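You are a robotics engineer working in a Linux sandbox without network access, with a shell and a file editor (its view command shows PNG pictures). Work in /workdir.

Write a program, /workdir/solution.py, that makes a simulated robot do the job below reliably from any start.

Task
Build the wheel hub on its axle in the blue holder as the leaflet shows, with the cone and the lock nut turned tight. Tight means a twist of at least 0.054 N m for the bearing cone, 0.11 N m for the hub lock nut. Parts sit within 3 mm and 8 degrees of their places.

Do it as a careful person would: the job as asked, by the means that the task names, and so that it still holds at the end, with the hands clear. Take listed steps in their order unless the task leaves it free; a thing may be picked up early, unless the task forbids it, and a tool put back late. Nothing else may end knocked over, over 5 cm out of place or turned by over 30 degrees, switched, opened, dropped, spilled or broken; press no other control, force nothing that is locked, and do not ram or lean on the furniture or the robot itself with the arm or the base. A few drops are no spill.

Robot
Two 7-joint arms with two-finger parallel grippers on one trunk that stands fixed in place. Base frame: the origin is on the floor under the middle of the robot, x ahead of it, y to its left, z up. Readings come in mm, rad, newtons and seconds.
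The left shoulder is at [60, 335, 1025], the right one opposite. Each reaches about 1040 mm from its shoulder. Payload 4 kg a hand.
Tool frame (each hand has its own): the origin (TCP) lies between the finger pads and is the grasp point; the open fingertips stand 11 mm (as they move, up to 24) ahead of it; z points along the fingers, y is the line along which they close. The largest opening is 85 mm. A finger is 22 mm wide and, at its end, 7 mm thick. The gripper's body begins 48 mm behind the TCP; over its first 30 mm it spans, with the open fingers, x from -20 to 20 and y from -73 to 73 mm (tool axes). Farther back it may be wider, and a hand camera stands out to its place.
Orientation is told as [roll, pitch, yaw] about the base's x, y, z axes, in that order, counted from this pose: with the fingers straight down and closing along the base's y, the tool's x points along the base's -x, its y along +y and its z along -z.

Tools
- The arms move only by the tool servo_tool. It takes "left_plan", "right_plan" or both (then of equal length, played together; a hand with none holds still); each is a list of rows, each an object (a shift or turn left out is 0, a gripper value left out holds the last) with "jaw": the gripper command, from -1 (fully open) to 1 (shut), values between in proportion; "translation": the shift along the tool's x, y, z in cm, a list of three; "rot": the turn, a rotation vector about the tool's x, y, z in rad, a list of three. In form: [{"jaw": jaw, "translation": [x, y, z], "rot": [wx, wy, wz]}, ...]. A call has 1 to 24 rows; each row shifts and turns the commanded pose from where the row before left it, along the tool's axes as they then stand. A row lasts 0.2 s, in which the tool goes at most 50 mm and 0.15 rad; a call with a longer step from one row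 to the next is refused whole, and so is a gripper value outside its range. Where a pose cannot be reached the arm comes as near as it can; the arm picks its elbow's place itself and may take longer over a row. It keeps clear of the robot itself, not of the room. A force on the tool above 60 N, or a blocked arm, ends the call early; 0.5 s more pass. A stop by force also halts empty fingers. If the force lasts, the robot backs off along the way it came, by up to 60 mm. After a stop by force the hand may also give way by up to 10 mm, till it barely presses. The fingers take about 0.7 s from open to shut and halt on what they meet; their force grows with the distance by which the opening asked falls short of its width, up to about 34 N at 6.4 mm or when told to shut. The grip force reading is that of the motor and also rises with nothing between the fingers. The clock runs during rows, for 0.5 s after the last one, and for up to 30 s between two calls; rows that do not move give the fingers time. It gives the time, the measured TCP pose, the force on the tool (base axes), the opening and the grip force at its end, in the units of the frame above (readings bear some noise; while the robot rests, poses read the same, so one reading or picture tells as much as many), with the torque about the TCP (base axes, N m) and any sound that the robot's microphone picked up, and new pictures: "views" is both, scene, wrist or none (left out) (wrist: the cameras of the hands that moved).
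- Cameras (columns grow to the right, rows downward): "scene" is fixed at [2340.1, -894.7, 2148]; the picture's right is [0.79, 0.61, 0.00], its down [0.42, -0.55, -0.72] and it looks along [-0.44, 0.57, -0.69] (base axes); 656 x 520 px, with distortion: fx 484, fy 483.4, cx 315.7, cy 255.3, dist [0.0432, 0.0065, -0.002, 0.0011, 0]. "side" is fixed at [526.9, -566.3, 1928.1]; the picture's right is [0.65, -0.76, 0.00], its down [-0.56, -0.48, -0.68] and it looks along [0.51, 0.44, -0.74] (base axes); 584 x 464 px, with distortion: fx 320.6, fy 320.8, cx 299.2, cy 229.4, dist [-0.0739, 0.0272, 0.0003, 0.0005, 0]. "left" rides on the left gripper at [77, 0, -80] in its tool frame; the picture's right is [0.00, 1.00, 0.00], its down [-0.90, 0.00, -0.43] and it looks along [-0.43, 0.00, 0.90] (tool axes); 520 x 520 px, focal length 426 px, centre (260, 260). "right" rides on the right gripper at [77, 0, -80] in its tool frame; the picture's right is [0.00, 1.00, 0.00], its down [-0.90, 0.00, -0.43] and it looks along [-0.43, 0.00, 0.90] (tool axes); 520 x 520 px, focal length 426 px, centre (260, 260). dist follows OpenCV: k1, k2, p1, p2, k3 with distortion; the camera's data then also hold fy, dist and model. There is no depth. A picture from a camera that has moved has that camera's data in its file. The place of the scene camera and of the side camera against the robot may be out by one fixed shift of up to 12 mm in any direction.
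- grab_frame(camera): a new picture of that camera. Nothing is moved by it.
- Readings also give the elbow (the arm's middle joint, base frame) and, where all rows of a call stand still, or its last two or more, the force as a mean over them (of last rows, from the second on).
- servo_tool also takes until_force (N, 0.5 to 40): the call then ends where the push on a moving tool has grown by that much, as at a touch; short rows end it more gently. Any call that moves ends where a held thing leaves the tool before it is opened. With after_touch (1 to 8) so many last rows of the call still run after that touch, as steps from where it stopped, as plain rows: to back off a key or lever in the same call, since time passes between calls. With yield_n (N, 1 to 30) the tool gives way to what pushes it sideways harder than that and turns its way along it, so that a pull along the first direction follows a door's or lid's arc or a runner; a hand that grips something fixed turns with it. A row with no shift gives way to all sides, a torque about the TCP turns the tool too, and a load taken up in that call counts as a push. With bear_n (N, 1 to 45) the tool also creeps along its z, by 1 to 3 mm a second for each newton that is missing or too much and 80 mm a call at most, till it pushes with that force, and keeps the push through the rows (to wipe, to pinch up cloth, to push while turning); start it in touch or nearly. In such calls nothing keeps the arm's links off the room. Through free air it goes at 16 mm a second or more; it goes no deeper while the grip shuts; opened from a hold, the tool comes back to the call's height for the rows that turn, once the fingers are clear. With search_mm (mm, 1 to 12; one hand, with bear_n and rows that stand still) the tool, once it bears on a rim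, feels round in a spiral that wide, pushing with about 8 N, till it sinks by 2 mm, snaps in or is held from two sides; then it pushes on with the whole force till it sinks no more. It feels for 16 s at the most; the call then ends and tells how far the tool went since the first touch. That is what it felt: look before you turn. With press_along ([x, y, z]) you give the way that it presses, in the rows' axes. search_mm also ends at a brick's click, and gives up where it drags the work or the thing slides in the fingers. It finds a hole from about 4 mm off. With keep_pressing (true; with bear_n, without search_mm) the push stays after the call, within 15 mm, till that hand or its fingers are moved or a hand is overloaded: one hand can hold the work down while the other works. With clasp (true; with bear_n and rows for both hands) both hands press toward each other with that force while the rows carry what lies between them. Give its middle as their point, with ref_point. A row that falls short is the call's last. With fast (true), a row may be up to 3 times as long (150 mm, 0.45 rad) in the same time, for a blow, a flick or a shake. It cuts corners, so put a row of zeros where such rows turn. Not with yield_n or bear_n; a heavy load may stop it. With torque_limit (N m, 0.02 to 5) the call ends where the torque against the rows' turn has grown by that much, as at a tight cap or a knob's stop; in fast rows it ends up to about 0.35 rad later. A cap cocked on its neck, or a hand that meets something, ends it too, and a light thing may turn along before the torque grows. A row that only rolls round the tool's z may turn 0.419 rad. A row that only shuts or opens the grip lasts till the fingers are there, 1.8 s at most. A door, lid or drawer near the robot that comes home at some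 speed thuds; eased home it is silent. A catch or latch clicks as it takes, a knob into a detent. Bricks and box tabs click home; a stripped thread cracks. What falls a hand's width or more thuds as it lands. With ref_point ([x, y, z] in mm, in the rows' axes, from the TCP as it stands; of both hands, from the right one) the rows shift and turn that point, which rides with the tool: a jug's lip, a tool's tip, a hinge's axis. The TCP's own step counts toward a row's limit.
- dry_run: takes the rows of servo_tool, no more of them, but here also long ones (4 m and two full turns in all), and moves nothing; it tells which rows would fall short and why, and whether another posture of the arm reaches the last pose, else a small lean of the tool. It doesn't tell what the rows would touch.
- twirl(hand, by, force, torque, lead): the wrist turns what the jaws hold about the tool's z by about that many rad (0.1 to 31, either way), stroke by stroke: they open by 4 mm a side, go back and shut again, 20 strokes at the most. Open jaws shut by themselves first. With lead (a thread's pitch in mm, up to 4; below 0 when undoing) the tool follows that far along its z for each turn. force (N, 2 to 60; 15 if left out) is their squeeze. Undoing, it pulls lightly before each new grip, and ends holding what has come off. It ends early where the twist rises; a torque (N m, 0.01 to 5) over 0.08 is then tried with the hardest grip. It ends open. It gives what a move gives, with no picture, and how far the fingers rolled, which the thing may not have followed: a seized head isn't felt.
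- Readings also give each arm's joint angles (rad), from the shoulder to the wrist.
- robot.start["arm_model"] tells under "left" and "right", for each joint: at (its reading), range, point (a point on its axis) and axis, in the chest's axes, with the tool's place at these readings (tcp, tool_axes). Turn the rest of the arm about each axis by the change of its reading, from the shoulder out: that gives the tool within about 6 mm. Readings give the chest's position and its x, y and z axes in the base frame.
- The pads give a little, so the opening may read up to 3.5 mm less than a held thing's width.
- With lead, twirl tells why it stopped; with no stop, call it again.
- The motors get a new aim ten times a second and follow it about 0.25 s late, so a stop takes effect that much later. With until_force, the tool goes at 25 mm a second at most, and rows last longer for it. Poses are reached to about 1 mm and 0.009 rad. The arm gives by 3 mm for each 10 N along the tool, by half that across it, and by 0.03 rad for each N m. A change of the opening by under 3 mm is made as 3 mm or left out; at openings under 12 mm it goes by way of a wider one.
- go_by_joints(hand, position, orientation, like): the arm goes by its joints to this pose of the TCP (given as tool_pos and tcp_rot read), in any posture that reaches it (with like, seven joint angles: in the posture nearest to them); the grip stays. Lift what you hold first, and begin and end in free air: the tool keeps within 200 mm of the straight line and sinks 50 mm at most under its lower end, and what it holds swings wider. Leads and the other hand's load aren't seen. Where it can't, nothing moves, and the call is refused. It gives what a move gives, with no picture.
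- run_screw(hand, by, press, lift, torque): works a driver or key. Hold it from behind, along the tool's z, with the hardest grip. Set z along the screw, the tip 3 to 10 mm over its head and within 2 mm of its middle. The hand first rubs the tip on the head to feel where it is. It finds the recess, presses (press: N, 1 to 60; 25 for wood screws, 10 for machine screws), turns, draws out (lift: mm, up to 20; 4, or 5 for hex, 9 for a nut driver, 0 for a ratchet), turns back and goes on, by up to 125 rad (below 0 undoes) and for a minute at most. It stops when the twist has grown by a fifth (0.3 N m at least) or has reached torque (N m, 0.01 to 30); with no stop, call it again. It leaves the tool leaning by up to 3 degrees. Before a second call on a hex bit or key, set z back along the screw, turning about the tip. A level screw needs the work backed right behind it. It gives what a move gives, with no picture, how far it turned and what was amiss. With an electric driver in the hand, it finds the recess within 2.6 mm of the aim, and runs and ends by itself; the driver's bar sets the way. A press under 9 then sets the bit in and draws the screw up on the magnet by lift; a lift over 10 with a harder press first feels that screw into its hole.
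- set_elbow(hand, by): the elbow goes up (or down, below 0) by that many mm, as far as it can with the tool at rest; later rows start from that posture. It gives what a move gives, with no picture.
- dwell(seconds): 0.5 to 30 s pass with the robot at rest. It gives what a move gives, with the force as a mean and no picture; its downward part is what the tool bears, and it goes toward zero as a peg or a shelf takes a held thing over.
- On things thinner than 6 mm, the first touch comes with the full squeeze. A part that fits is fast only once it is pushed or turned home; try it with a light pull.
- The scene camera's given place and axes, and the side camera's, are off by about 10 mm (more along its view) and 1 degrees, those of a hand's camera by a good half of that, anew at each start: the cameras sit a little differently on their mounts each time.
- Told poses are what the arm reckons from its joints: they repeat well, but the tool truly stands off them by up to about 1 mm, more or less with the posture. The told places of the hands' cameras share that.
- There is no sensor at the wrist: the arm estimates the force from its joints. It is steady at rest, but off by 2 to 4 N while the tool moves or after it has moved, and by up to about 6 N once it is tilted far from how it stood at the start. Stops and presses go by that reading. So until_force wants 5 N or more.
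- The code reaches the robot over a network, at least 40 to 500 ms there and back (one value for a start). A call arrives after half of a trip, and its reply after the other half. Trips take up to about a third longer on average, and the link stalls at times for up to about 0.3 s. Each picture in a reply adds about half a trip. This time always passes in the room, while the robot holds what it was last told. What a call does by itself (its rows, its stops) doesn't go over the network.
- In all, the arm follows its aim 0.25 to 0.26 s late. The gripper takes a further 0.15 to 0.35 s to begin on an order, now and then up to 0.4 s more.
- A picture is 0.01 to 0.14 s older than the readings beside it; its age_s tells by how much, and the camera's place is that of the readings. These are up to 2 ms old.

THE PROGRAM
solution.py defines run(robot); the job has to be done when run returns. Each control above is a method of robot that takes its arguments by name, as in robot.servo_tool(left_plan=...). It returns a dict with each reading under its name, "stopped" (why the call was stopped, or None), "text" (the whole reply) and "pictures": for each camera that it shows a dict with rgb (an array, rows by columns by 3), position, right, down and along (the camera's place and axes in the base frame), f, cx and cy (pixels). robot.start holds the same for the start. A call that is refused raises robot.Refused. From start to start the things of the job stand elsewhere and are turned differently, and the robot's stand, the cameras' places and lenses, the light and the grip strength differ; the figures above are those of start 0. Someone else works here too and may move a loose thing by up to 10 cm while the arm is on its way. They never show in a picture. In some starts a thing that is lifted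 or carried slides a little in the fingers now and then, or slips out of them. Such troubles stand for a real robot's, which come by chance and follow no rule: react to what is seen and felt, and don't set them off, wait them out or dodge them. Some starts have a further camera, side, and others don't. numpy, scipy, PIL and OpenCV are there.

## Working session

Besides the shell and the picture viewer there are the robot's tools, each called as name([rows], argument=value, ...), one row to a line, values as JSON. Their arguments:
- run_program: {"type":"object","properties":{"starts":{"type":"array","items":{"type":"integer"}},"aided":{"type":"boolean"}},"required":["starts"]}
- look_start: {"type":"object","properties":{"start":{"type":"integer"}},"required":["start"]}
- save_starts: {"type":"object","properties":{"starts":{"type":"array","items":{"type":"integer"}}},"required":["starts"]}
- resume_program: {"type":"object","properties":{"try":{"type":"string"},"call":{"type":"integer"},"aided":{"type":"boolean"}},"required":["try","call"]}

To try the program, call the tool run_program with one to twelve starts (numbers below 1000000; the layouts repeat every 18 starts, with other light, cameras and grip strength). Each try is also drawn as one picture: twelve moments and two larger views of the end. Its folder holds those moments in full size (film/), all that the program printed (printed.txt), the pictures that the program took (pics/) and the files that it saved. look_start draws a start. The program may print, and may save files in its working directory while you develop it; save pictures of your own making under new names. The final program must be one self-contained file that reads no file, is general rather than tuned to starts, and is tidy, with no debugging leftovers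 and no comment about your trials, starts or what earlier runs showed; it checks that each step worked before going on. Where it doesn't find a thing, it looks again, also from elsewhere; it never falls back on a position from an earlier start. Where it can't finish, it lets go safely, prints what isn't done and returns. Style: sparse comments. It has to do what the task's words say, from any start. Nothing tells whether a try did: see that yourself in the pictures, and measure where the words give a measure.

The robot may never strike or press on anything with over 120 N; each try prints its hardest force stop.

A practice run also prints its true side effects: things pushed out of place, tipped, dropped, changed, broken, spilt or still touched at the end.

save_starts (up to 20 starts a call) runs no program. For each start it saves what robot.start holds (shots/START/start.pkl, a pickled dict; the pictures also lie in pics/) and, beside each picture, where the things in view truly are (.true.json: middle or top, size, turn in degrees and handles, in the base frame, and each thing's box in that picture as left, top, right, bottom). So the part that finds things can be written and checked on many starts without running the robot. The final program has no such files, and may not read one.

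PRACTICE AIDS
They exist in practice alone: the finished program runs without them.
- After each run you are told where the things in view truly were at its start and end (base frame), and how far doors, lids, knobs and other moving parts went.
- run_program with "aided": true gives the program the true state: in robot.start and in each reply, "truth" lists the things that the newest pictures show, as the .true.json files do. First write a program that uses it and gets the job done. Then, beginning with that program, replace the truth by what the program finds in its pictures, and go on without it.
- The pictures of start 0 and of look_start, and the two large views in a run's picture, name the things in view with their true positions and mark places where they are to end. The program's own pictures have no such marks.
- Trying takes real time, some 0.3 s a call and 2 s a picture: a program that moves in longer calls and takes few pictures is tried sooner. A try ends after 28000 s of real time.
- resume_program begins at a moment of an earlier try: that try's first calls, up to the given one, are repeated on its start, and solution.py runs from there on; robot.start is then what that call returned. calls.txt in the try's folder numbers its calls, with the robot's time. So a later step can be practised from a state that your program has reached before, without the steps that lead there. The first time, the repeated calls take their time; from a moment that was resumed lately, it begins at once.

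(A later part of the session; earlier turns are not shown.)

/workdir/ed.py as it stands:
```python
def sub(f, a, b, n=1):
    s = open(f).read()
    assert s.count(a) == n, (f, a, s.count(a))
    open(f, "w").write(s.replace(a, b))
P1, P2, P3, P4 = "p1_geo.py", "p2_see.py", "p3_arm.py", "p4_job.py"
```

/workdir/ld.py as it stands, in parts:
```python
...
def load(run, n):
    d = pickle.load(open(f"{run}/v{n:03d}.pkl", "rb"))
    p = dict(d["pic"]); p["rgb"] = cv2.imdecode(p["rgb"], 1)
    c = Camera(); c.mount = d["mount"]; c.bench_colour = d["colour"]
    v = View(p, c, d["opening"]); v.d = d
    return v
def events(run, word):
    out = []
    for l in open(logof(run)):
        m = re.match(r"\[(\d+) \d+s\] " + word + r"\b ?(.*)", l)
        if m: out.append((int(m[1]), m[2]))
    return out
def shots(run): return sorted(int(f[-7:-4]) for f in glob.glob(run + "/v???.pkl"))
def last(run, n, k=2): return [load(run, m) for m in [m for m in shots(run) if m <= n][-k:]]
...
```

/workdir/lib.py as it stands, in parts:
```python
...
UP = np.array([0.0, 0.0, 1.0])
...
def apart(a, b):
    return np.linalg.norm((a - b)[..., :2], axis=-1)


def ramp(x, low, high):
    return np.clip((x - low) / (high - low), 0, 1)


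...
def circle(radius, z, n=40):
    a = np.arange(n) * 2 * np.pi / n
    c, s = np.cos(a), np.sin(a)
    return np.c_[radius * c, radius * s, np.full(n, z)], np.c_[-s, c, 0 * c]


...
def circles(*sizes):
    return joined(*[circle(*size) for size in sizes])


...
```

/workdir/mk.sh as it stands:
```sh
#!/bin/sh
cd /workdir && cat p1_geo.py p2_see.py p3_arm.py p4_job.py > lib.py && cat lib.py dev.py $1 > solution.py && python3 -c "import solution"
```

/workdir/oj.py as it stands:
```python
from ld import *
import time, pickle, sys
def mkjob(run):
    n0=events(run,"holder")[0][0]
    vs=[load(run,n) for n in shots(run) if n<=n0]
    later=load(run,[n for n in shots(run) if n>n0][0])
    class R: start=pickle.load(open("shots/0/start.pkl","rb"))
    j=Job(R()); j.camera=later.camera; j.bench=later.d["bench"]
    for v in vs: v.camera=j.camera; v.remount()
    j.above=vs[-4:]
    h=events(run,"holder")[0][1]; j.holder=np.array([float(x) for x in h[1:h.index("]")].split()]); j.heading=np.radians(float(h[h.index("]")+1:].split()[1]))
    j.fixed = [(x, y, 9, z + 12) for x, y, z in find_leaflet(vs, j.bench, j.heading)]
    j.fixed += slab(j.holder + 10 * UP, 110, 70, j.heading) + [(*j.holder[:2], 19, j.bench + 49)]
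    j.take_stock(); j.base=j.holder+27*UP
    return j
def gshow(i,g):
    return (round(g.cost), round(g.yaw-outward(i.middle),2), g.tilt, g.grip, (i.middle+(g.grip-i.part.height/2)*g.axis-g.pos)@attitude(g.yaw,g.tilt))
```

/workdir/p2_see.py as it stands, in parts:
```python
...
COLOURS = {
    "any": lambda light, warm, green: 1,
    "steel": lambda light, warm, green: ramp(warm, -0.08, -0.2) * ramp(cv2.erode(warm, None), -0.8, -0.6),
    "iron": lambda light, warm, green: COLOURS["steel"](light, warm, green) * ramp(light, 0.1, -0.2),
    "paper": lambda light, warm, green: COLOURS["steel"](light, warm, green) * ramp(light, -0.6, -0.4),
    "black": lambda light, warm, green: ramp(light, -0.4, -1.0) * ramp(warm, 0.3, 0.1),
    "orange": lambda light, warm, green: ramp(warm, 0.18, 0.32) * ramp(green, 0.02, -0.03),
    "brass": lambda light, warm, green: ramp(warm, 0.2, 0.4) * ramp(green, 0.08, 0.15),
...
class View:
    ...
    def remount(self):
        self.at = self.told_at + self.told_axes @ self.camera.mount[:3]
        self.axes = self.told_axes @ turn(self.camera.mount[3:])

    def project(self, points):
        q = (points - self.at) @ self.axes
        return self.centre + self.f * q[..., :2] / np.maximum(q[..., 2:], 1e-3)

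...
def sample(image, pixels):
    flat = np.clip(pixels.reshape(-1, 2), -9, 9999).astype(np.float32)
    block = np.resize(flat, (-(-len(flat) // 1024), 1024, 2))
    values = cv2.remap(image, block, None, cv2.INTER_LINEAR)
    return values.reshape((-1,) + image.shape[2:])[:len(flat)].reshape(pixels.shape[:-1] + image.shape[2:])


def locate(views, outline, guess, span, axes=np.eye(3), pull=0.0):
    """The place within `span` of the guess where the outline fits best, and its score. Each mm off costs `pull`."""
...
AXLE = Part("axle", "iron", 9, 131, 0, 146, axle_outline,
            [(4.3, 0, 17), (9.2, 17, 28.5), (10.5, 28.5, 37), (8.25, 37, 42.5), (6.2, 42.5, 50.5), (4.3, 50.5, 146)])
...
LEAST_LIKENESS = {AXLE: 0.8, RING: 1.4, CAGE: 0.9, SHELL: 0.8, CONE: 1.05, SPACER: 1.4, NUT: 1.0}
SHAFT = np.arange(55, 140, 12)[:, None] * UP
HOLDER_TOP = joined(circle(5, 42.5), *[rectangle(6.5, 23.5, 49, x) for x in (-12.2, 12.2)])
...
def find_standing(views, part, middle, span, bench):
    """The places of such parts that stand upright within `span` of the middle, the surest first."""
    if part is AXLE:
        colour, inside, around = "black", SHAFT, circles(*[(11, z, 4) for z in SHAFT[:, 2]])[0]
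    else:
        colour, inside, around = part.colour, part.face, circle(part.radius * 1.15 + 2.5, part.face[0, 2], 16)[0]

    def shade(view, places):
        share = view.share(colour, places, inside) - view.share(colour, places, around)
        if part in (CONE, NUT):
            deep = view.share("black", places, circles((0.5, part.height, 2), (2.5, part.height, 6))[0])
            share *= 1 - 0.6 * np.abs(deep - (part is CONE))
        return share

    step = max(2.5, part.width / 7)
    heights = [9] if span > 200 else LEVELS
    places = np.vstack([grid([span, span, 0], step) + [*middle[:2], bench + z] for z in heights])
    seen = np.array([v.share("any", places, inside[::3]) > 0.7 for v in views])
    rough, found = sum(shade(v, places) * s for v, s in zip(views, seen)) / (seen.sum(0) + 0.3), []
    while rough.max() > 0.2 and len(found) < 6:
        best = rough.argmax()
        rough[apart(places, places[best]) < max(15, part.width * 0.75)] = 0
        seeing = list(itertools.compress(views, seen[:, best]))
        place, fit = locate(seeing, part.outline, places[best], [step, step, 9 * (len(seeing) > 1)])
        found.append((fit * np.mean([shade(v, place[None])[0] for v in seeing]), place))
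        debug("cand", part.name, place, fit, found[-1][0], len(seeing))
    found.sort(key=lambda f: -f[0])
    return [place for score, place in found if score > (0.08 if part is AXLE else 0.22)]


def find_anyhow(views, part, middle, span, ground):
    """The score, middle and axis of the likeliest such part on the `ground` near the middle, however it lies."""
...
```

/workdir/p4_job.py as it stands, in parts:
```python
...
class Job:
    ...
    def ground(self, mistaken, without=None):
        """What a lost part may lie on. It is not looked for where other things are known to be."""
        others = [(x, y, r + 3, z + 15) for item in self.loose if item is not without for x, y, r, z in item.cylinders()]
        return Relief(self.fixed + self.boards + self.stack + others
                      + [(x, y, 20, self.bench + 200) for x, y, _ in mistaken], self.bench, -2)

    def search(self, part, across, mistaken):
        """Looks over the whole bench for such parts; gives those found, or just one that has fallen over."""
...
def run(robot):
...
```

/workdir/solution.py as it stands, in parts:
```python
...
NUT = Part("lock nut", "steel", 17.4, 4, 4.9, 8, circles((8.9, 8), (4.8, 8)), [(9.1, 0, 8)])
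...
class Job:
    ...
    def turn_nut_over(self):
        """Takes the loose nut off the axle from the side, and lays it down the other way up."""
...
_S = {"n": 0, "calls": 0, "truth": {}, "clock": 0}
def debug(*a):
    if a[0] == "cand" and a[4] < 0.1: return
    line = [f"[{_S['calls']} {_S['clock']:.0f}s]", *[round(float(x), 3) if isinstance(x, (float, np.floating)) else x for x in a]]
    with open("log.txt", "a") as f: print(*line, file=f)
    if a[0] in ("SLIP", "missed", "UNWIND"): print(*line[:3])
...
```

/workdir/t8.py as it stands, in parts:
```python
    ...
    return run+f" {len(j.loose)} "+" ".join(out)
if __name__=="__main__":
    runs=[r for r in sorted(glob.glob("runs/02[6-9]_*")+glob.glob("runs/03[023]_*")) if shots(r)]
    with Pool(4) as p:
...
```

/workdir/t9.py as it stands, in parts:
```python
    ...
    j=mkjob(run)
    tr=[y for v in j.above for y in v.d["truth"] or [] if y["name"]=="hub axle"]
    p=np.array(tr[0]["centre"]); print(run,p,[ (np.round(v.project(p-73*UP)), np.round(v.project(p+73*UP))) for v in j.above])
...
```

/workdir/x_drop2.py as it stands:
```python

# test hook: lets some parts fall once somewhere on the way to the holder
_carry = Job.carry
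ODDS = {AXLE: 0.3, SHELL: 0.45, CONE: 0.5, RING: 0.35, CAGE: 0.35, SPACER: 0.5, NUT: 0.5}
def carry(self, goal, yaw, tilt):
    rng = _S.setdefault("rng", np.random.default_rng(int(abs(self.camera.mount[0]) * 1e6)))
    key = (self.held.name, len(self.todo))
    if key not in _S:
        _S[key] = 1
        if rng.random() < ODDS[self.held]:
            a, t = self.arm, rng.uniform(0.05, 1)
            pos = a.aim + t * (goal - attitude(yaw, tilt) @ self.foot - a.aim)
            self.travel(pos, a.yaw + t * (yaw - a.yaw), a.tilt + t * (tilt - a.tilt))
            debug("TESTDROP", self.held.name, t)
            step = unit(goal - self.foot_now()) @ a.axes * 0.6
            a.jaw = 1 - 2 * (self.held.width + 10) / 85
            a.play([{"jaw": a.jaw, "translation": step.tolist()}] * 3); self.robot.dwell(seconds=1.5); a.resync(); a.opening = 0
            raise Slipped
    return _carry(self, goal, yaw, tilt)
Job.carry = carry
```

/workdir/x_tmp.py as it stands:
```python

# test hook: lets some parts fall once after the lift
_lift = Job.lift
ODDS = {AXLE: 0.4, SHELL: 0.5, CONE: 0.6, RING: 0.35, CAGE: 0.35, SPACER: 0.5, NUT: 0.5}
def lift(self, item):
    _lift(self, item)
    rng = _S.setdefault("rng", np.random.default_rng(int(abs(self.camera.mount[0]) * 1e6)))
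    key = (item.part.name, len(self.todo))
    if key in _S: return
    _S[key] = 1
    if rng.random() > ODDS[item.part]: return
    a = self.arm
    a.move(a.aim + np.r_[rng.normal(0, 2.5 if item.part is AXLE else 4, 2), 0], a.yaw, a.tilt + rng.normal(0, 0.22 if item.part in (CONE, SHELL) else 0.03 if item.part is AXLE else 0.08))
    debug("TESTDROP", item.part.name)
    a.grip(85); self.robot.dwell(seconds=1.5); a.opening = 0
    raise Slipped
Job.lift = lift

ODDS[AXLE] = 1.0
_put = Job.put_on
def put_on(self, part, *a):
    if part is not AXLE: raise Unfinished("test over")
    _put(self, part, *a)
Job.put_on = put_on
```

View /workdir/v/a.png

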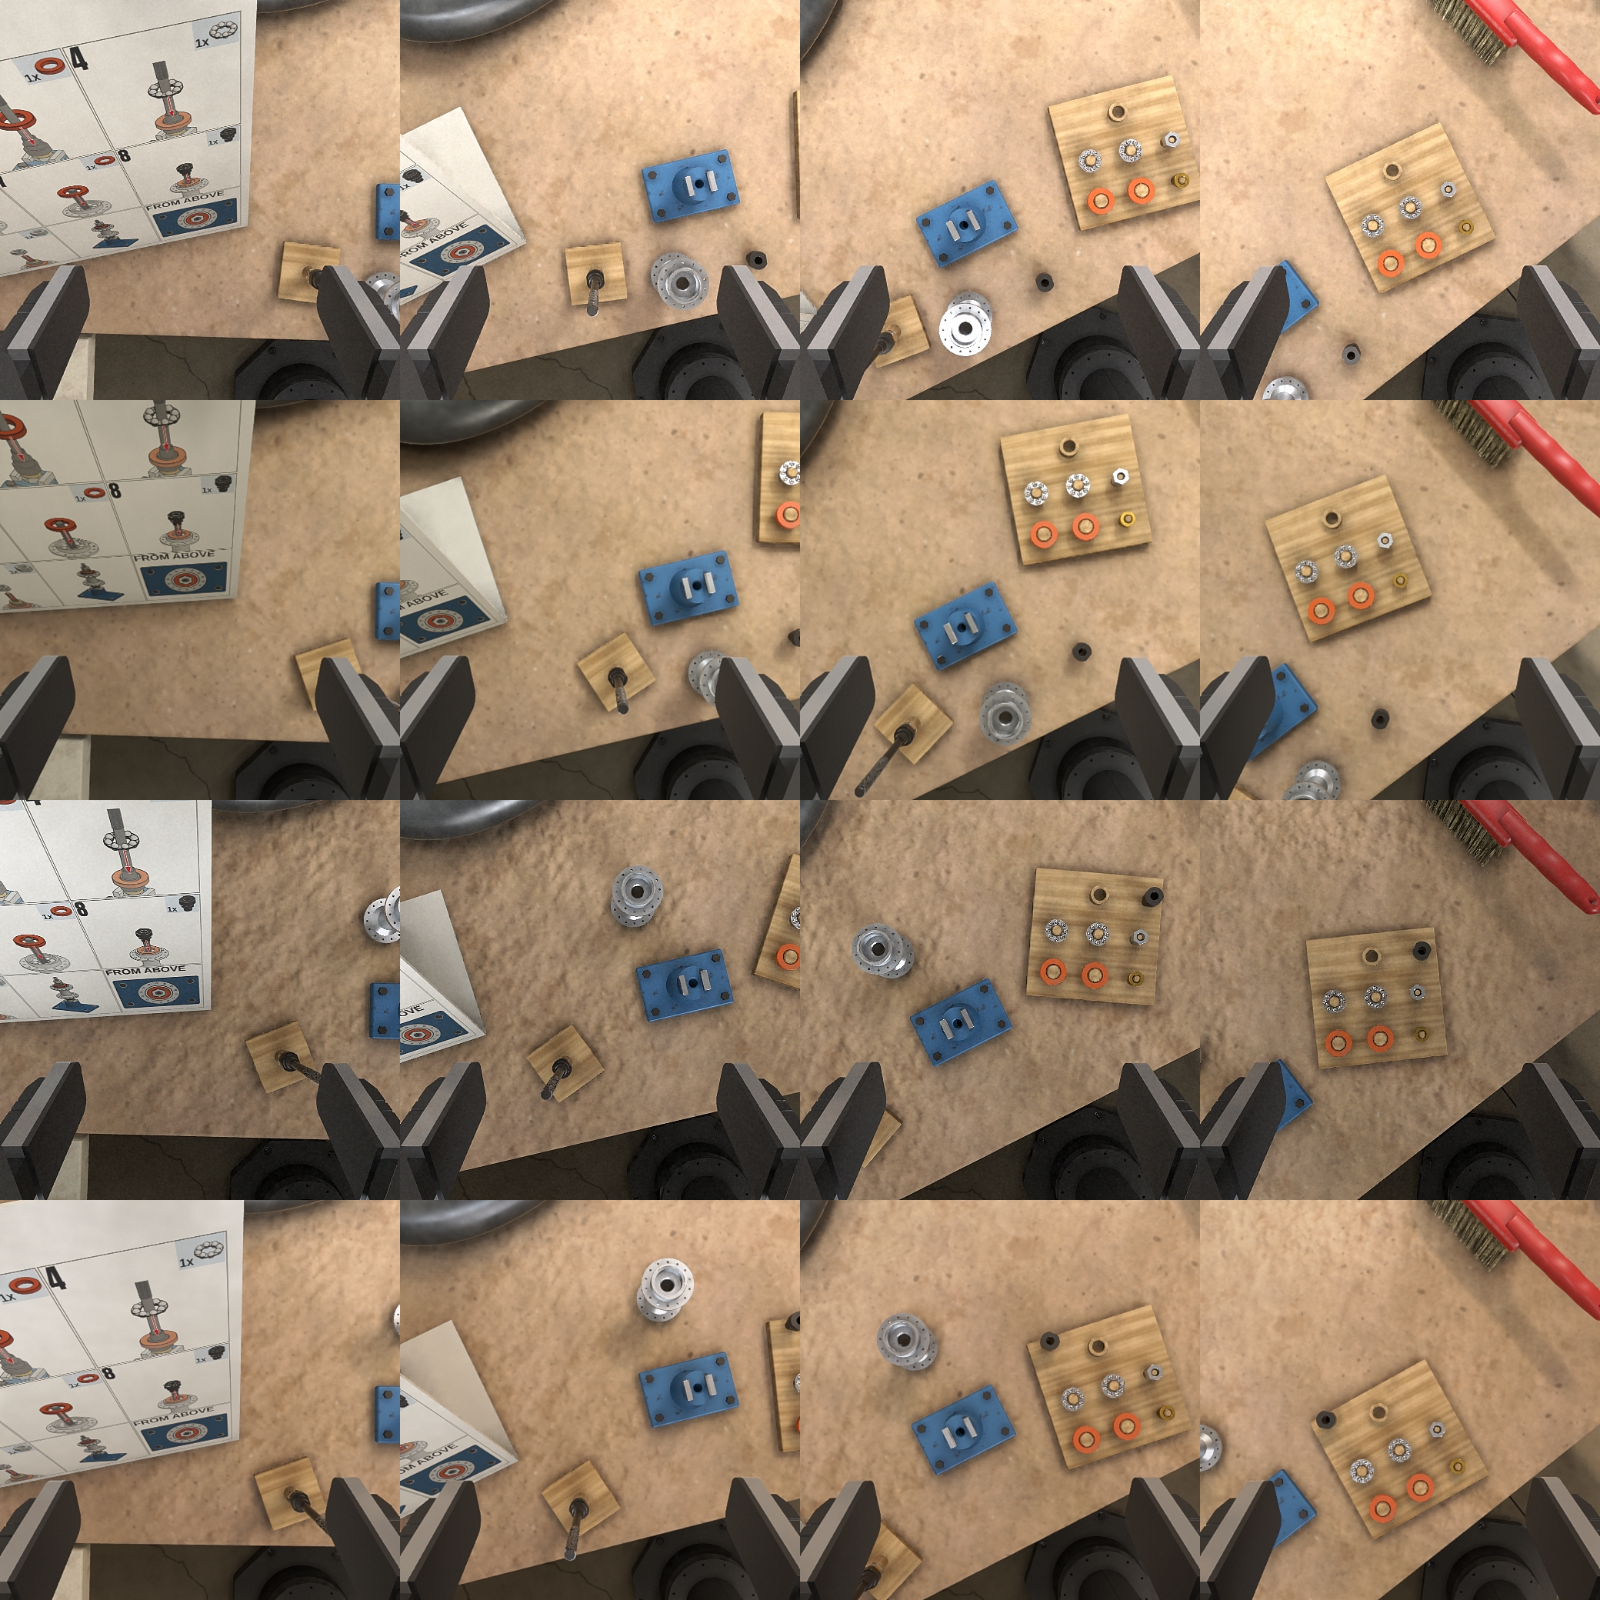

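```bash
cd /workdir; cat > e2.py <<'EOF'
from ed import *
sub(P2, '''    if part is AXLE:
        colour, inside, around = "black", SHAFT, circles(*[(11, z, 4) for z in SHAFT[:, 2]])[0]
    else:
        colour, inside, around = part.colour, part.face, circle(part.radius * 1.15 + 2.5, part.face[0, 2], 16)[0]

    def shade(view, places):
        share = view.share(colour, places, inside) - view.share(colour, places, around)
''', '''    inside = SHAFT if part is AXLE else part.face
    around = circle(26, 0, 16)[0] if part is AXLE else circle(part.radius * 1.15 + 2.5, part.face[0, 2], 16)[0]

    def shade(view, places):
        if part is AXLE:
            return view.share(part.colour, places, inside) * view.share("wood", places, around)
        share = view.share(part.colour, places, inside) - view.share(part.colour, places, around)
''')
sub(P2, "SHAFT = np.arange(55, 140, 12)[:, None] * UP", "SHAFT = np.arange(30, 140, 12)[:, None] * UP")
EOF
python3 e2.py; ./mk.sh; cat > t10.py <<'EOF'
# axle candidates, far and close
from oj import *
from multiprocessing import Pool
def one(run):
    try:
        n0=events(run,"holder")[0][0]
        vs=[load(run,n) for n in shots(run) if n<=n0][-4:]
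        later=load(run,[n for n in shots(run) if n>n0][0])
    except Exception as e:
        return run+" skip"
    for v in vs: v.camera=later.camera; v.remount()
    h=events(run,"holder")[0][1]; holder=np.array([float(x) for x in h[1:h.index("]")].split()])
    p=np.array([y for v in vs for y in v.d["truth"] or [] if y["name"]=="hub axle"][0]["centre"])
    out=[]
    lib.debug=lambda *a: out.append(f"{apart(a[2],p):5.1f}:{a[4]:.2f}({a[3]:.2f})")
    find_standing(vs,AXLE,holder,420,later.d["bench"])
    out.append("| close")
    n=events(run,"close axle")
    if n and not events(run,"lies axle"):
        find_standing(last(run,n[0][0],2),AXLE,p,40,later.d["bench"])
    return run[5:]+" "+" ".join(out)
if __name__=="__main__":
    runs=[r for r in sorted(glob.glob("runs/02[7-9]_*")+glob.glob("runs/03[023]_*")) if shots(r)]
    with Pool(2) as p:
        for l in p.imap(one,runs): print(l,flush=True)
EOF
timeout 560 python3 t10.py
```

```text
027_start13 207.2:0.04(0.13) 206.5:0.03(0.12)   4.7:0.02(0.32) | close   0.9:0.03(0.44)   9.6:0.05(0.27)  19.6:0.02(0.16)
027_start14 255.0:0.05(0.26)   3.1:0.04(0.42) 260.4:0.03(0.12)  47.2:0.04(0.15) 225.0:0.01(0.17) 258.1:0.05(0.21) | close
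027_start5   1.0:0.09(0.34)  10.2:0.06(0.17) | close
027_start7 284.3:0.01(0.17)  53.6:0.02(0.09)   8.0:0.04(0.23) | close   9.5:0.06(0.24)   3.4:0.02(0.28)
028_start0   6.3:0.09(0.31)   3.8:0.09(0.37) | close
028_start15 383.6:0.02(0.17)   2.4:0.04(0.37) 339.6:0.02(0.22) 334.7:0.04(0.24) 299.1:0.02(0.16) | close   1.4:0.04(0.51)
028_start2   4.9:0.07(0.30) 360.5:0.06(0.16)  15.2:0.01(0.15) 348.6:0.01(0.26) | close
028_start4   1.3:0.23(0.47)   6.9:0.18(0.35) 347.7:0.00(0.27) 345.7:0.04(0.30) 296.9:0.03(0.27) | close   0.6:0.12(0.50)   6.5:0.05(0.31)
028_start6 422.5:0.01(0.24)   3.0:0.05(0.36)   6.3:0.04(0.26) | close   4.2:0.05(0.36)   5.7:0.07(0.30)
028_start9   4.6:0.06(0.35)   1.6:0.06(0.36) | close
029_start0  10.9:0.03(0.16) | close
029_start1   2.1:0.05(0.40) | close
029_start2   6.0:0.06(0.28) 356.3:0.00(0.18)  18.6:0.03(0.18) 348.9:0.01(0.26) | close
029_start3 352.3:0.10(0.24) 399.9:0.06(0.24)   4.5:0.05(0.41) 359.2:0.02(0.25) 323.7:0.02(0.17) 313.8:0.06(0.27) | close
029_start8   1.3:0.19(0.49) 439.1:0.05(0.22) 379.3:0.05(0.20) 401.3:0.02(0.29) | close
029_start9   4.6:0.09(0.36)   1.7:0.07(0.36) | close
030_start0   6.3:0.08(0.34) | close
030_start13 210.7:0.05(0.12) 198.0:0.05(0.16) 207.7:0.03(0.13)   3.4:0.03(0.37) | close
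030_start3 359.6:0.00(0.26) 403.7:0.03(0.23)   4.2:0.04(0.41) 357.8:0.02(0.29) 314.8:0.05(0.23) 324.5:0.04(0.17) | close
030_start5   1.0:0.11(0.34)  10.1:0.06(0.17) | close
030_start8   1.2:0.22(0.50) 441.4:0.06(0.24) 376.8:0.02(0.20) 401.5:0.02(0.28) | close
030_start9   4.6:0.08(0.37)   1.6:0.05(0.36) | close
032_start1008   5.4:0.08(0.28)   5.6:0.08(0.31) | close   8.4:0.08(0.28)   5.7:0.07(0.26)   8.5:0.04(0.18)
032_start2020   1.6:0.07(0.38)   4.5:0.14(0.34) 347.9:0.01(0.32) 298.1:0.01(0.24) | close   1.8:0.04(0.35)
032_start2022   3.3:0.03(0.28)   4.8:0.04(0.33) 454.9:0.01(0.22) | close   6.7:0.06(0.32)   3.6:0.03(0.22)
032_start2025   0.3:0.28(0.57)  17.9:0.02(0.10) | close
032_start2027   5.3:0.07(0.26)   4.5:0.08(0.28) | close   1.8:0.03(0.49)   9.0:0.05(0.29)
032_start2028 405.1:0.02(0.22)   0.1:0.09(0.46) 449.9:0.04(0.20) 394.2:0.02(0.10) 370.5:0.02(0.10) | close   0.7:0.14(0.51)   8.6:0.08(0.29)
033_start3006 346.6:0.02(0.24)   3.4:0.04(0.35) 392.7:0.04(0.23) | close   9.3:0.06(0.28)   6.4:0.06(0.26)   7.4:0.04(0.22)
033_start3007   4.6:0.04(0.26) | close   0.9:0.02(0.40)
033_start3009   2.2:0.10(0.38) 358.5:0.01(0.39)   4.8:0.12(0.28) 323.2:0.01(0.13) 362.4:0.03(0.21) | close
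033_start3014   6.3:0.04(0.28) 443.0:0.05(0.23) 403.4:0.02(0.28) 381.3:0.07(0.23)   1.7:0.03(0.30) 370.3:0.02(0.27) | close   3.0:0.01(0.35)
033_start3020   1.1:0.15(0.53) 256.0:0.02(0.24)  55.3:0.02(0.09) 256.2:0.04(0.14)  20.7:0.03(0.13) | close
033_start3022   2.0:0.08(0.51)   6.0:0.07(0.21) | close   0.7:0.06(0.53)
033_start3023   1.6:0.17(0.51) | close
```

```bash
cd /workdir; cat > t11.py <<'EOF'
from oj import *
from multiprocessing import Pool
def one(run):
    try:
        n0=events(run,"holder")[0][0]
        vs=[load(run,n) for n in shots(run) if n<=n0][-4:]
        later=load(run,[n for n in shots(run) if n>n0][0])
    except Exception as e:
        return run+" skip"
    for v in vs: v.camera=later.camera; v.remount()
    p=np.array([y for v in vs for y in v.d["truth"] or [] if y["name"]=="hub axle"][0]["centre"])-73*UP
    see=[v for v in vs if v.share("any",p[None],SHAFT)[0]>0.7]
    q,f=locate(see,axle_outline,p,[3,3,0])
    out=[]
    for v in see:
        ch=sample(cv2.GaussianBlur(v.logs,(0,0),0.7)-v.camera.bench_colour, v.project(q+SHAFT))
        out.append(f"{np.median(ch,0)} b{v.share('black',q[None],SHAFT)[0]:.2f} i{v.share('iron',q[None],SHAFT)[0]:.2f} w{v.share('wood',q[None],circle(26,0,16)[0])[0]:.2f}")
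    return run[5:]+f" {f:.2f} "+" | ".join(out)
if __name__=="__main__":
    runs=[r for r in sorted(glob.glob("runs/02[7-9]_*")+glob.glob("runs/03[023]_*")) if shots(r)]
    with Pool(2) as p:
        for l in p.imap(one,runs): print(l,flush=True)
EOF
timeout 560 python3 t11.py
```

```text
027_start13 0.53 [-0.89  0.   -0.  ] b0.73 i0.10 w0.93
027_start14 0.49 [-0.95 -0.05 -0.  ] b0.82 i0.13 w0.93 | [-1.15 -0.03 -0.01] b0.97 i0.06 w0.85
027_start5 0.48 [-0.88 -0.13 -0.01] b0.58 i0.50 w0.95 | [-0.4  -0.1  -0.01] b0.08 i0.29 w0.86 | [-0.74 -0.04 -0.01] b0.58 i0.31 w0.62
027_start7 0.46 [-0.87 -0.03 -0.  ] b0.77 i0.14 w0.94 | [-0.99 -0.03 -0.01] b0.86 i0.12 w0.91
028_start0 0.49 [-0.8  -0.07 -0.01] b0.61 i0.30 w0.91
028_start15 0.46 [-0.83 -0.03  0.  ] b0.72 i0.17 w0.93 | [-0.89 -0.09 -0.01] b0.80 i0.28 w0.82
028_start2 0.49 [-0.79 -0.03 -0.  ] b0.61 i0.18 w0.85
028_start4 0.51 [-0.94 -0.08 -0.  ] b0.78 i0.32 w0.92 | [-0.51 -0.15 -0.02] b0.16 i0.55 w0.90
028_start6 0.53 [-1.07 -0.05 -0.  ] b0.98 i0.17 w0.99 | [-1.01  0.03  0.01] b0.89 i0.07 w0.90
028_start9 0.54 [-0.87 -0.08 -0.  ] b0.69 i0.20 w0.91 | [-0.87 -0.15 -0.02] b0.63 i0.29 w0.71
029_start0 0.50 [-0.81 -0.06 -0.  ] b0.65 i0.21 w0.90
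029_start1 0.47 [-0.77 -0.03 -0.  ] b0.61 i0.18 w0.85
029_start2 0.50 [-0.89 -0.05  0.  ] b0.68 i0.09 w0.87
029_start3 0.57 [-1.03  0.05  0.01] b0.74 i0.11 w0.94
029_start8 0.49 [-0.89 -0.14 -0.01] b0.68 i0.39 w0.85 | [-0.67 -0.15 -0.01] b0.48 i0.52 w0.86
029_start9 0.52 [-0.91 -0.05  0.  ] b0.74 i0.24 w0.91 | [-0.95 -0.13 -0.02] b0.67 i0.22 w0.72
030_start0 0.49 [-0.84 -0.07 -0.01] b0.67 i0.23 w0.89
030_start13 0.55 [-0.87  0.01  0.  ] b0.71 i0.20 w0.89
030_start3 0.54 [-0.96  0.07  0.01] b0.75 i0.10 w0.97
030_start5 0.48 [-0.75 -0.17 -0.01] b0.52 i0.57 w0.95 | [-0.41 -0.11 -0.01] b0.08 i0.31 w0.87 | [-0.74 -0.07 -0.01] b0.55 i0.32 w0.62
030_start8 0.50 [-0.88 -0.17 -0.01] b0.69 i0.47 w0.80 | [-0.66 -0.16 -0.01] b0.35 i0.59 w0.85
030_start9 0.54 [-0.9  -0.06 -0.01] b0.74 i0.19 w0.90 | [-1.01 -0.12 -0.02] b0.66 i0.20 w0.66
032_start1008 0.52 [-0.73 -0.11 -0.01] b0.55 i0.28 w0.93
032_start2020 0.49 [-1.01 -0.13 -0.01] b0.81 i0.33 w0.93 | [-0.62 -0.05 -0.  ] b0.34 i0.35 w0.92
032_start2022 0.51 [-1.01 -0.03 -0.  ] b0.91 i0.15 w0.93 | [-0.74 -0.04 -0.  ] b0.55 i0.12 w0.91
032_start2025 0.57 [-0.63 -0.12 -0.01] b0.47 i0.44 w0.94 | [-0.85 -0.19 -0.02] b0.71 i0.63 w0.89
032_start2027 0.46 [-0.87 -0.09 -0.01] b0.69 i0.25 w0.94 | [-0.85 -0.   -0.  ] b0.67 i0.13 w0.93
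032_start2028 0.49 [-0.79 -0.1  -0.  ] b0.64 i0.30 w0.94 | [-0.72 -0.08 -0.01] b0.50 i0.14 w0.94
033_start3006 0.50 [-0.87 -0.03 -0.  ] b0.71 i0.14 w0.88
033_start3007 0.42 [-0.88  0.06  0.  ] b0.76 i0.08 w0.87 | [-0.81 -0.03 -0.02] b0.68 i0.26 w0.77
033_start3009 0.55 [-0.7  -0.12 -0.02] b0.43 i0.47 w0.91
033_start3014 0.41 [-0.99 -0.07 -0.01] b0.92 i0.26 w0.89 | [-0.78 -0.02 -0.01] b0.61 i0.01 w0.90
033_start3020 0.52 [-0.93 -0.1  -0.  ] b0.73 i0.29 w0.92 | [-0.97 -0.08 -0.01] b0.79 i0.35 w0.90
033_start3022 0.51 [-0.72 -0.06 -0.01] b0.45 i0.19 w0.89
033_start3023 0.51 [-0.79 -0.09 -0.  ] b0.60 i0.34 w0.89 | [-0.85 -0.11 -0.01] b0.71 i0.41 w0.85
```

```bash
cd /workdir; cat > e3.py <<'EOF'
from ed import *
sub(P2, '''    "iron": lambda light, warm, green: COLOURS["steel"](light, warm, green) * ramp(light, 0.1, -0.2),
''', '')
sub(P2, '''    "orange": lambda''', '''    "iron": lambda light, warm, green: np.maximum(COLOURS["steel"](light, warm, green) * ramp(light, 0.1, -0.2),
                                                  COLOURS["black"](light, warm, green)),
    "orange": lambda''')
EOF
python3 e3.py; ./mk.sh; timeout 560 python3 t10.py; grep -l "lies axle\|search axle" runs/*/log.txt runs/*/printed.txt
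```

```text
027_start13   0.5:0.40(0.52) 236.8:0.03(0.07) 215.8:0.01(0.04) 221.4:0.04(0.09) 215.3:0.05(0.14)   8.3:0.12(0.22) | close   1.2:0.44(0.54)   9.8:0.18(0.30)  17.8:0.07(0.15)  45.5:0.03(0.13)  35.2:0.04(0.15)  48.4:0.03(0.08)
027_start14   2.0:0.40(0.49)   9.4:0.11(0.22)   7.9:0.11(0.24) 255.0:0.05(0.26) 260.4:0.04(0.12)  14.0:0.08(0.21) | close
027_start5   1.0:0.19(0.34)   5.1:0.13(0.25) | close
027_start7   1.5:0.37(0.47) 311.0:0.01(0.03)  14.3:0.05(0.12) 284.3:0.01(0.17) 303.1:0.01(0.03)   9.5:0.08(0.18) | close   1.2:0.37(0.47)   9.9:0.09(0.17)  51.8:0.02(0.06)  19.6:0.05(0.12)  44.6:0.04(0.12)  24.4:0.04(0.13)
028_start0   0.4:0.36(0.49)   6.6:0.12(0.28) | close
028_start15   1.9:0.34(0.46) 383.6:0.02(0.17) 339.6:0.02(0.22)  10.0:0.11(0.25) 263.8:0.01(0.04)  12.6:0.07(0.21) | close   1.2:0.40(0.51)   9.8:0.13(0.27)  19.1:0.05(0.15)  11.4:0.08(0.21)
028_start2   2.2:0.28(0.47) 360.5:0.07(0.16)   8.3:0.12(0.24) 267.9:0.01(0.05) 249.5:0.01(0.04) 235.6:0.01(0.04) | close
028_start4   0.4:0.34(0.51)   7.4:0.28(0.34) 347.7:0.00(0.27) 345.7:0.04(0.30) 296.9:0.03(0.27) | close   0.3:0.35(0.52)  11.0:0.11(0.26)  10.0:0.09(0.20)  14.9:0.08(0.23)
028_start6   0.4:0.48(0.53) 422.5:0.01(0.24)  16.4:0.06(0.15)   7.7:0.11(0.24)   9.7:0.10(0.22) 455.9:0.03(0.23) | close   0.8:0.43(0.54)  11.2:0.17(0.28)  11.2:0.16(0.30)  12.6:0.09(0.21)  35.9:0.03(0.13)  15.3:0.05(0.15)
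028_start9   1.2:0.32(0.54)  11.6:0.11(0.18)  14.2:0.06(0.22) | close
029_start0   1.3:0.34(0.49) 225.7:0.01(0.04)  14.7:0.11(0.21) | close
029_start1   1.9:0.24(0.40) 226.5:0.04(0.08) 217.2:0.02(0.05) 238.6:0.03(0.05) 191.9:0.02(0.06) 201.7:0.02(0.06) | close
029_start2   1.9:0.31(0.46)   7.5:0.14(0.25) 356.3:0.00(0.18) 245.7:0.02(0.10) 250.2:0.01(0.04) 231.6:0.01(0.04) | close
029_start3   1.9:0.45(0.57) 352.3:0.11(0.24) 399.9:0.08(0.24)  12.5:0.14(0.23) 359.2:0.03(0.25) 323.7:0.03(0.17) | close
029_start8   1.3:0.34(0.49) 439.1:0.07(0.22) 401.4:0.03(0.29) 379.3:0.06(0.20) 187.6:0.02(0.08) 123.7:0.01(0.11) | close
029_start9   1.4:0.34(0.53)   9.7:0.14(0.19)  14.3:0.06(0.23) | close
030_start0   1.4:0.34(0.49)   8.4:0.15(0.23) 222.8:0.01(0.04) | close
030_start13   0.6:0.42(0.55) 232.9:0.05(0.07) 215.0:0.05(0.15) 222.8:0.03(0.09) 219.0:0.01(0.05) 245.5:0.03(0.08) | close
030_start3   1.9:0.44(0.54) 359.6:0.01(0.26) 403.7:0.05(0.23) 357.8:0.03(0.29)  11.7:0.14(0.22)  19.0:0.02(0.14) | close
030_start5   1.0:0.18(0.34)   5.1:0.13(0.25) | close
030_start8   1.3:0.31(0.50) 441.4:0.08(0.24) 401.5:0.04(0.28) 187.9:0.01(0.07) 368.3:0.03(0.27) 235.0:0.01(0.06) | close
030_start9   4.6:0.28(0.37)   1.6:0.24(0.36)  14.8:0.06(0.22) | close
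032_start1008   1.0:0.34(0.52)   8.0:0.14(0.23)  48.4:0.02(0.07) 354.1:0.02(0.17)  22.0:0.03(0.11)  61.7:0.02(0.11) | close   0.8:0.33(0.50)   7.0:0.13(0.25)  16.1:0.10(0.23)  19.7:0.04(0.16)   7.5:0.05(0.13)  50.0:0.02(0.11)
032_start2020   1.6:0.25(0.38)   4.5:0.23(0.34) 269.5:0.02(0.05) 255.7:0.01(0.08) 230.4:0.01(0.06) 347.9:0.01(0.32) | close   0.7:0.31(0.46)   9.9:0.13(0.28)   9.1:0.11(0.27)
032_start2022   2.2:0.37(0.51) 185.2:0.01(0.04) 159.2:0.01(0.04)  18.2:0.05(0.15) 140.5:0.01(0.09)  47.2:0.01(0.09) | close   1.9:0.37(0.54)  16.2:0.10(0.23)  15.9:0.08(0.23)  46.2:0.02(0.10)   8.7:0.10(0.22)  34.9:0.03(0.11)
032_start2025   0.3:0.46(0.57)  12.2:0.10(0.20)  20.4:0.05(0.17)   8.2:0.15(0.26)  17.9:0.02(0.10) | close
032_start2027   1.8:0.33(0.47)  13.7:0.04(0.13)  14.5:0.05(0.15) | close   1.7:0.39(0.50)   9.0:0.15(0.29)  17.1:0.10(0.23)  14.1:0.05(0.14)  12.7:0.06(0.16)
032_start2028   0.6:0.30(0.49) 405.1:0.02(0.22) 187.8:0.01(0.02) 449.9:0.04(0.20) 161.0:0.00(0.03) 200.7:0.01(0.08) | close   0.6:0.41(0.52)  10.3:0.14(0.29)  11.2:0.11(0.23)  21.5:0.03(0.14)  14.3:0.05(0.16)
033_start3006   0.3:0.36(0.50)  14.6:0.07(0.17) 346.6:0.03(0.24) 234.7:0.01(0.07) 214.2:0.01(0.04)  12.4:0.13(0.20) | close   0.6:0.42(0.51)  12.8:0.11(0.23)  10.0:0.14(0.26)  17.0:0.04(0.14)  10.5:0.11(0.22)
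033_start3007   1.1:0.28(0.42) 242.0:0.02(0.04) 223.7:0.02(0.04) 231.3:0.03(0.06) 239.7:0.01(0.03) 253.0:0.01(0.04) | close   1.1:0.43(0.52)  11.1:0.15(0.29)  12.1:0.16(0.29)  10.5:0.11(0.23)  29.5:0.04(0.15)  15.6:0.04(0.14)
033_start3009   1.4:0.41(0.55) 358.9:0.03(0.27)   7.1:0.11(0.21) 225.8:0.01(0.08) 238.9:0.01(0.07)  21.4:0.04(0.19) | close
033_start3014   1.4:0.28(0.41) 443.1:0.09(0.23) 381.3:0.09(0.22) 403.4:0.02(0.28) 219.3:0.02(0.05)  22.2:0.03(0.18) | close   1.1:0.39(0.50)  11.2:0.12(0.27)  10.0:0.12(0.28)  10.7:0.10(0.24)  16.4:0.04(0.13)
033_start3020   1.1:0.41(0.53)  14.5:0.07(0.18)  16.2:0.04(0.13) 261.4:0.03(0.12) 294.8:0.01(0.04) 256.0:0.03(0.24) | close
033_start3022   2.6:0.19(0.33)   4.7:0.16(0.28) | close   0.7:0.36(0.53)  11.4:0.12(0.29)  11.2:0.14(0.32)  10.9:0.07(0.20)  18.3:0.02(0.12)
033_start3023   1.7:0.38(0.51) 283.2:0.03(0.11)  12.0:0.09(0.21)  13.1:0.04(0.16) 272.1:0.00(0.07) 315.1:0.01(0.06) | close
runs/033_start3009/log.txt
runs/033_start3020/log.txt
runs/033_start3023/log.txt
runs/027_start14/printed.txt
runs/027_start5/printed.txt
runs/028_start0/printed.txt
runs/028_start2/printed.txt
runs/028_start9/printed.txt
runs/029_start0/printed.txt
runs/029_start1/printed.txt
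runs/029_start2/printed.txt
runs/029_start3/printed.txt
runs/029_start8/printed.txt
runs/029_start9/printed.txt
runs/030_start0/printed.txt
runs/030_start13/printed.txt
runs/030_start3/printed.txt
runs/030_start5/printed.txt
runs/030_start8/printed.txt
runs/030_start9/printed.txt
runs/032_start2025/printed.txt
```

```bash
cd /workdir; sed -i 's/(0.08 if part is AXLE else 0.22)/(0.13 if part is AXLE else 0.22)/' p2_see.py; ./mk.sh; cat > t12.py <<'EOF'
# fallen axle: old and new colour
from oj import *
from multiprocessing import Pool
def vec(t): return np.array([float(x) for x in re.search(r"\[(.*?)\]",t)[1].split()])
NEW=COLOURS["iron"]; OLD=lambda light, warm, green: COLOURS["steel"](light, warm, green) * ramp(light, 0.1, -0.2)
def one(run):
    ev=[(n,t,k) for k,w in ((3,"lies axle"),(4,"search axle")) for n,t in events(run,w)]
    if not ev: return ""
    j=mkjob(run); j.loose=[i for i in j.loose if i.part is not AXLE]; g=j.ground([]); res=[]
    for n,t,k in sorted(ev)[:4]:
        out=[]
        for f in (OLD,NEW):
            COLOURS["iron"]=f
            vs=last(run,n,k); p=vec(t)
            tr=[y for v in vs for y in v.d["truth"] or [] if y["name"]=="hub axle"]
            s,m,a=find_anyhow(vs,AXLE,p if k==3 else j.holder,98 if k==3 else 420,g)
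            out.append(f"{s:5.2f} err {np.linalg.norm(m-tr[-1]['centre']) if tr else -1:6.1f} tilt {np.degrees(np.arccos(a[2])):4.0f}")
        res.append(f"{run[5:]} {n} {'close' if k==3 else 'far  '} true tilt {tr[-1]['tilt'] if tr else None} | "+" | ".join(out))
    COLOURS["iron"]=NEW
    return "\n".join(res)
if __name__=="__main__":
    runs=[r for r in sorted(glob.glob("runs/029_*")+glob.glob("runs/03[03]_*")) if shots(r)]
    with Pool(2) as p:
        for l in p.imap(one,runs):
            if l: print(l,flush=True)
EOF
timeout 575 python3 t12.py
```

```text
029_start0 55 far   true tilt 97 |  1.04 err    0.9 tilt   99 |  1.24 err    0.6 tilt   99
029_start0 62 close true tilt 97 |  1.14 err    0.5 tilt   99 |  1.32 err    0.6 tilt   99
029_start0 86 close true tilt 93 |  1.18 err    1.0 tilt   94 |  1.41 err    0.9 tilt   94
029_start0 148 far   true tilt 7 |  0.99 err  355.9 tilt   25 |  0.99 err  352.2 tilt   26
029_start1 62 close true tilt 93 |  0.98 err    2.4 tilt   91 |  1.12 err    1.4 tilt   90
029_start1 68 close true tilt 93 |  1.12 err    1.8 tilt   93 |  1.24 err    1.8 tilt   92
029_start1 79 close true tilt 93 |  1.13 err    1.9 tilt   93 |  1.23 err    1.8 tilt   93
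029_start1 100 close true tilt 93 |  0.99 err    2.1 tilt   91 |  1.04 err    2.0 tilt   92
029_start2 58 close true tilt 0 |  1.17 err    2.2 tilt    1 |  1.33 err    2.4 tilt    1
029_start3 55 far   true tilt 93 |  1.00 err  918.5 tilt   26 |  1.00 err  916.0 tilt   27
029_start3 63 close true tilt 93 |  0.53 err  850.0 tilt    4 |  0.53 err  858.5 tilt    8
029_start3 73 far   true tilt 93 |  0.50 err  853.9 tilt   56 |  0.56 err 1066.2 tilt   87
029_start3 80 close true tilt 93 |  0.47 err  837.2 tilt   81 |  0.46 err  815.0 tilt   94
029_start8 55 far   true tilt 94 |  0.85 err    6.3 tilt   87 |  0.87 err    2.7 tilt   91
029_start8 62 close true tilt 94 |  0.47 err  229.5 tilt   10 |  0.58 err  338.0 tilt    4
029_start8 68 close true tilt 94 |  0.75 err  266.9 tilt    4 |  0.71 err  356.1 tilt    6
029_start8 84 close true tilt 94 |  0.40 err  236.7 tilt    3 |  0.29 err  160.5 tilt    6
029_start9 51 far   true tilt 93 |  0.71 err  980.8 tilt    9 |  0.60 err  882.9 tilt    8
029_start9 59 close true tilt 93 |  0.47 err  955.1 tilt  102 |  0.49 err  978.6 tilt   28
029_start9 69 far   true tilt 93 |  0.57 err  879.1 tilt  153 |  0.59 err  890.4 tilt  145
029_start9 76 close true tilt 93 |  0.48 err  839.5 tilt   92 |  0.44 err  890.2 tilt   31
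030_start0 60 close true tilt 0 |  1.22 err    1.5 tilt    1 |  1.30 err    1.4 tilt    1
030_start0 93 close true tilt 10 |  0.49 err   36.9 tilt    5 |  0.47 err  103.1 tilt   93
030_start0 102 far   true tilt 10 |  1.01 err  358.9 tilt   26 |  1.02 err  356.0 tilt   25
030_start0 110 close true tilt 10 |  0.27 err  483.4 tilt  109 |  0.45 err  332.0 tilt    6
030_start13 53 far   true tilt 102 |  1.10 err    1.6 tilt  103 |  1.31 err    1.9 tilt  103
030_start13 66 close true tilt 102 |  1.11 err    1.1 tilt  103 |  1.29 err    1.1 tilt  104
030_start13 89 close true tilt 93 |  1.14 err    1.8 tilt   93 |  1.37 err    2.2 tilt   94
030_start3 62 close true tilt 5 |  1.22 err    1.7 tilt    5 |  1.44 err    1.1 tilt    5
030_start5 59 close true tilt 0 |  1.25 err    1.7 tilt    0 |  1.33 err    1.5 tilt    1
030_start5 68 far   true tilt 0 |  1.02 err  275.0 tilt   32 |  1.10 err    1.6 tilt    0
030_start5 76 close true tilt 0 |  0.35 err  224.1 tilt  114 |  0.28 err  255.5 tilt    8
030_start5 85 far   true tilt 0 |  0.99 err    9.8 tilt    1 |  1.20 err   12.5 tilt    1
030_start8 43 close true tilt 0 |  1.45 err    1.6 tilt    0 |  1.61 err    1.4 tilt    0
030_start8 70 close true tilt 93 |  1.32 err    1.6 tilt   95 |  1.07 err    5.1 tilt   99
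030_start8 79 far   true tilt 93 |  0.66 err  259.6 tilt   68 |  0.90 err    6.1 tilt   92
030_start8 86 close true tilt 93 |  1.33 err    2.4 tilt   93 |  1.20 err    1.5 tilt   92
030_start9 53 far   true tilt 5 |  1.21 err    1.2 tilt    4 |  1.43 err    1.5 tilt    5
030_start9 60 close true tilt 5 |  1.26 err    1.6 tilt    4 |  1.44 err    1.9 tilt    4
033_start3009 43 close true tilt 0 |  1.33 err    0.9 tilt    0 |  1.53 err    1.9 tilt    1
033_start3020 56 close true tilt 0 |  1.28 err    3.7 tilt    1 |  1.46 err    2.6 tilt    1
033_start3023 61 close true tilt 0 |  1.34 err    1.5 tilt    1 |  1.40 err    0.7 tilt    0
```

```bash
cd /workdir; cat > x_flip.py <<'EOF'

# test hook: turns the nut over once before it is screwed, so that it comes on upside down
_screw = Job.screw_down
def screw_down(self, part, start):
    if part is NUT and "flipped" not in _S:
        _S["flipped"] = 1
        debug("TESTFLIP")
        on_axis = self.on_axis
        self.on_axis = lambda h: on_axis(127 if h == 122 else h)
        self.turn_nut_over()
        del self.on_axis
        self.put_on(*self.todo[0])
    return _screw(self, part, start)
Job.screw_down = screw_down
EOF
sed 's/^ODDS = .*/ODDS = {AXLE: 0.15, SHELL: 0.15, CONE: 0.3, RING: 0.1, CAGE: 0.4, SPACER: 0.3, NUT: 0}/' x_drop2.py > x_tmp.py; cat x_flip.py >> x_tmp.py; ./mk.sh x_tmp.py; tail -35 solution.py
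```

```text
        debug("END", time.time() - t, j.min(0)[1:], j.max(0)[1:], resource.getrusage(0).ru_maxrss // 1024)

# test hook: lets some parts fall once somewhere on the way to the holder
_carry = Job.carry
ODDS = {AXLE: 0.15, SHELL: 0.15, CONE: 0.3, RING: 0.1, CAGE: 0.4, SPACER: 0.3, NUT: 0}
def carry(self, goal, yaw, tilt):
    rng = _S.setdefault("rng", np.random.default_rng(int(abs(self.camera.mount[0]) * 1e6)))
    key = (self.held.name, len(self.todo))
    if key not in _S:
        _S[key] = 1
        if rng.random() < ODDS[self.held]:
            a, t = self.arm, rng.uniform(0.05, 1)
            pos = a.aim + t * (goal - attitude(yaw, tilt) @ self.foot - a.aim)
            self.travel(pos, a.yaw + t * (yaw - a.yaw), a.tilt + t * (tilt - a.tilt))
            debug("TESTDROP", self.held.name, t)
            step = unit(goal - self.foot_now()) @ a.axes * 0.6
            a.jaw = 1 - 2 * (self.held.width + 10) / 85
            a.play([{"jaw": a.jaw, "translation": step.tolist()}] * 3); self.robot.dwell(seconds=1.5); a.resync(); a.opening = 0
            raise Slipped
    return _carry(self, goal, yaw, tilt)
Job.carry = carry

# test hook: turns the nut over once before it is screwed, so that it comes on upside down
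_screw = Job.screw_down
def screw_down(self, part, start):
    if part is NUT and "flipped" not in _S:
        _S["flipped"] = 1
        debug("TESTFLIP")
        on_axis = self.on_axis
        self.on_axis = lambda h: on_axis(127 if h == 122 else h)
        self.turn_nut_over()
        del self.on_axis
        self.put_on(*self.todo[0])
    return _screw(self, part, start)
Job.screw_down = screw_down
```

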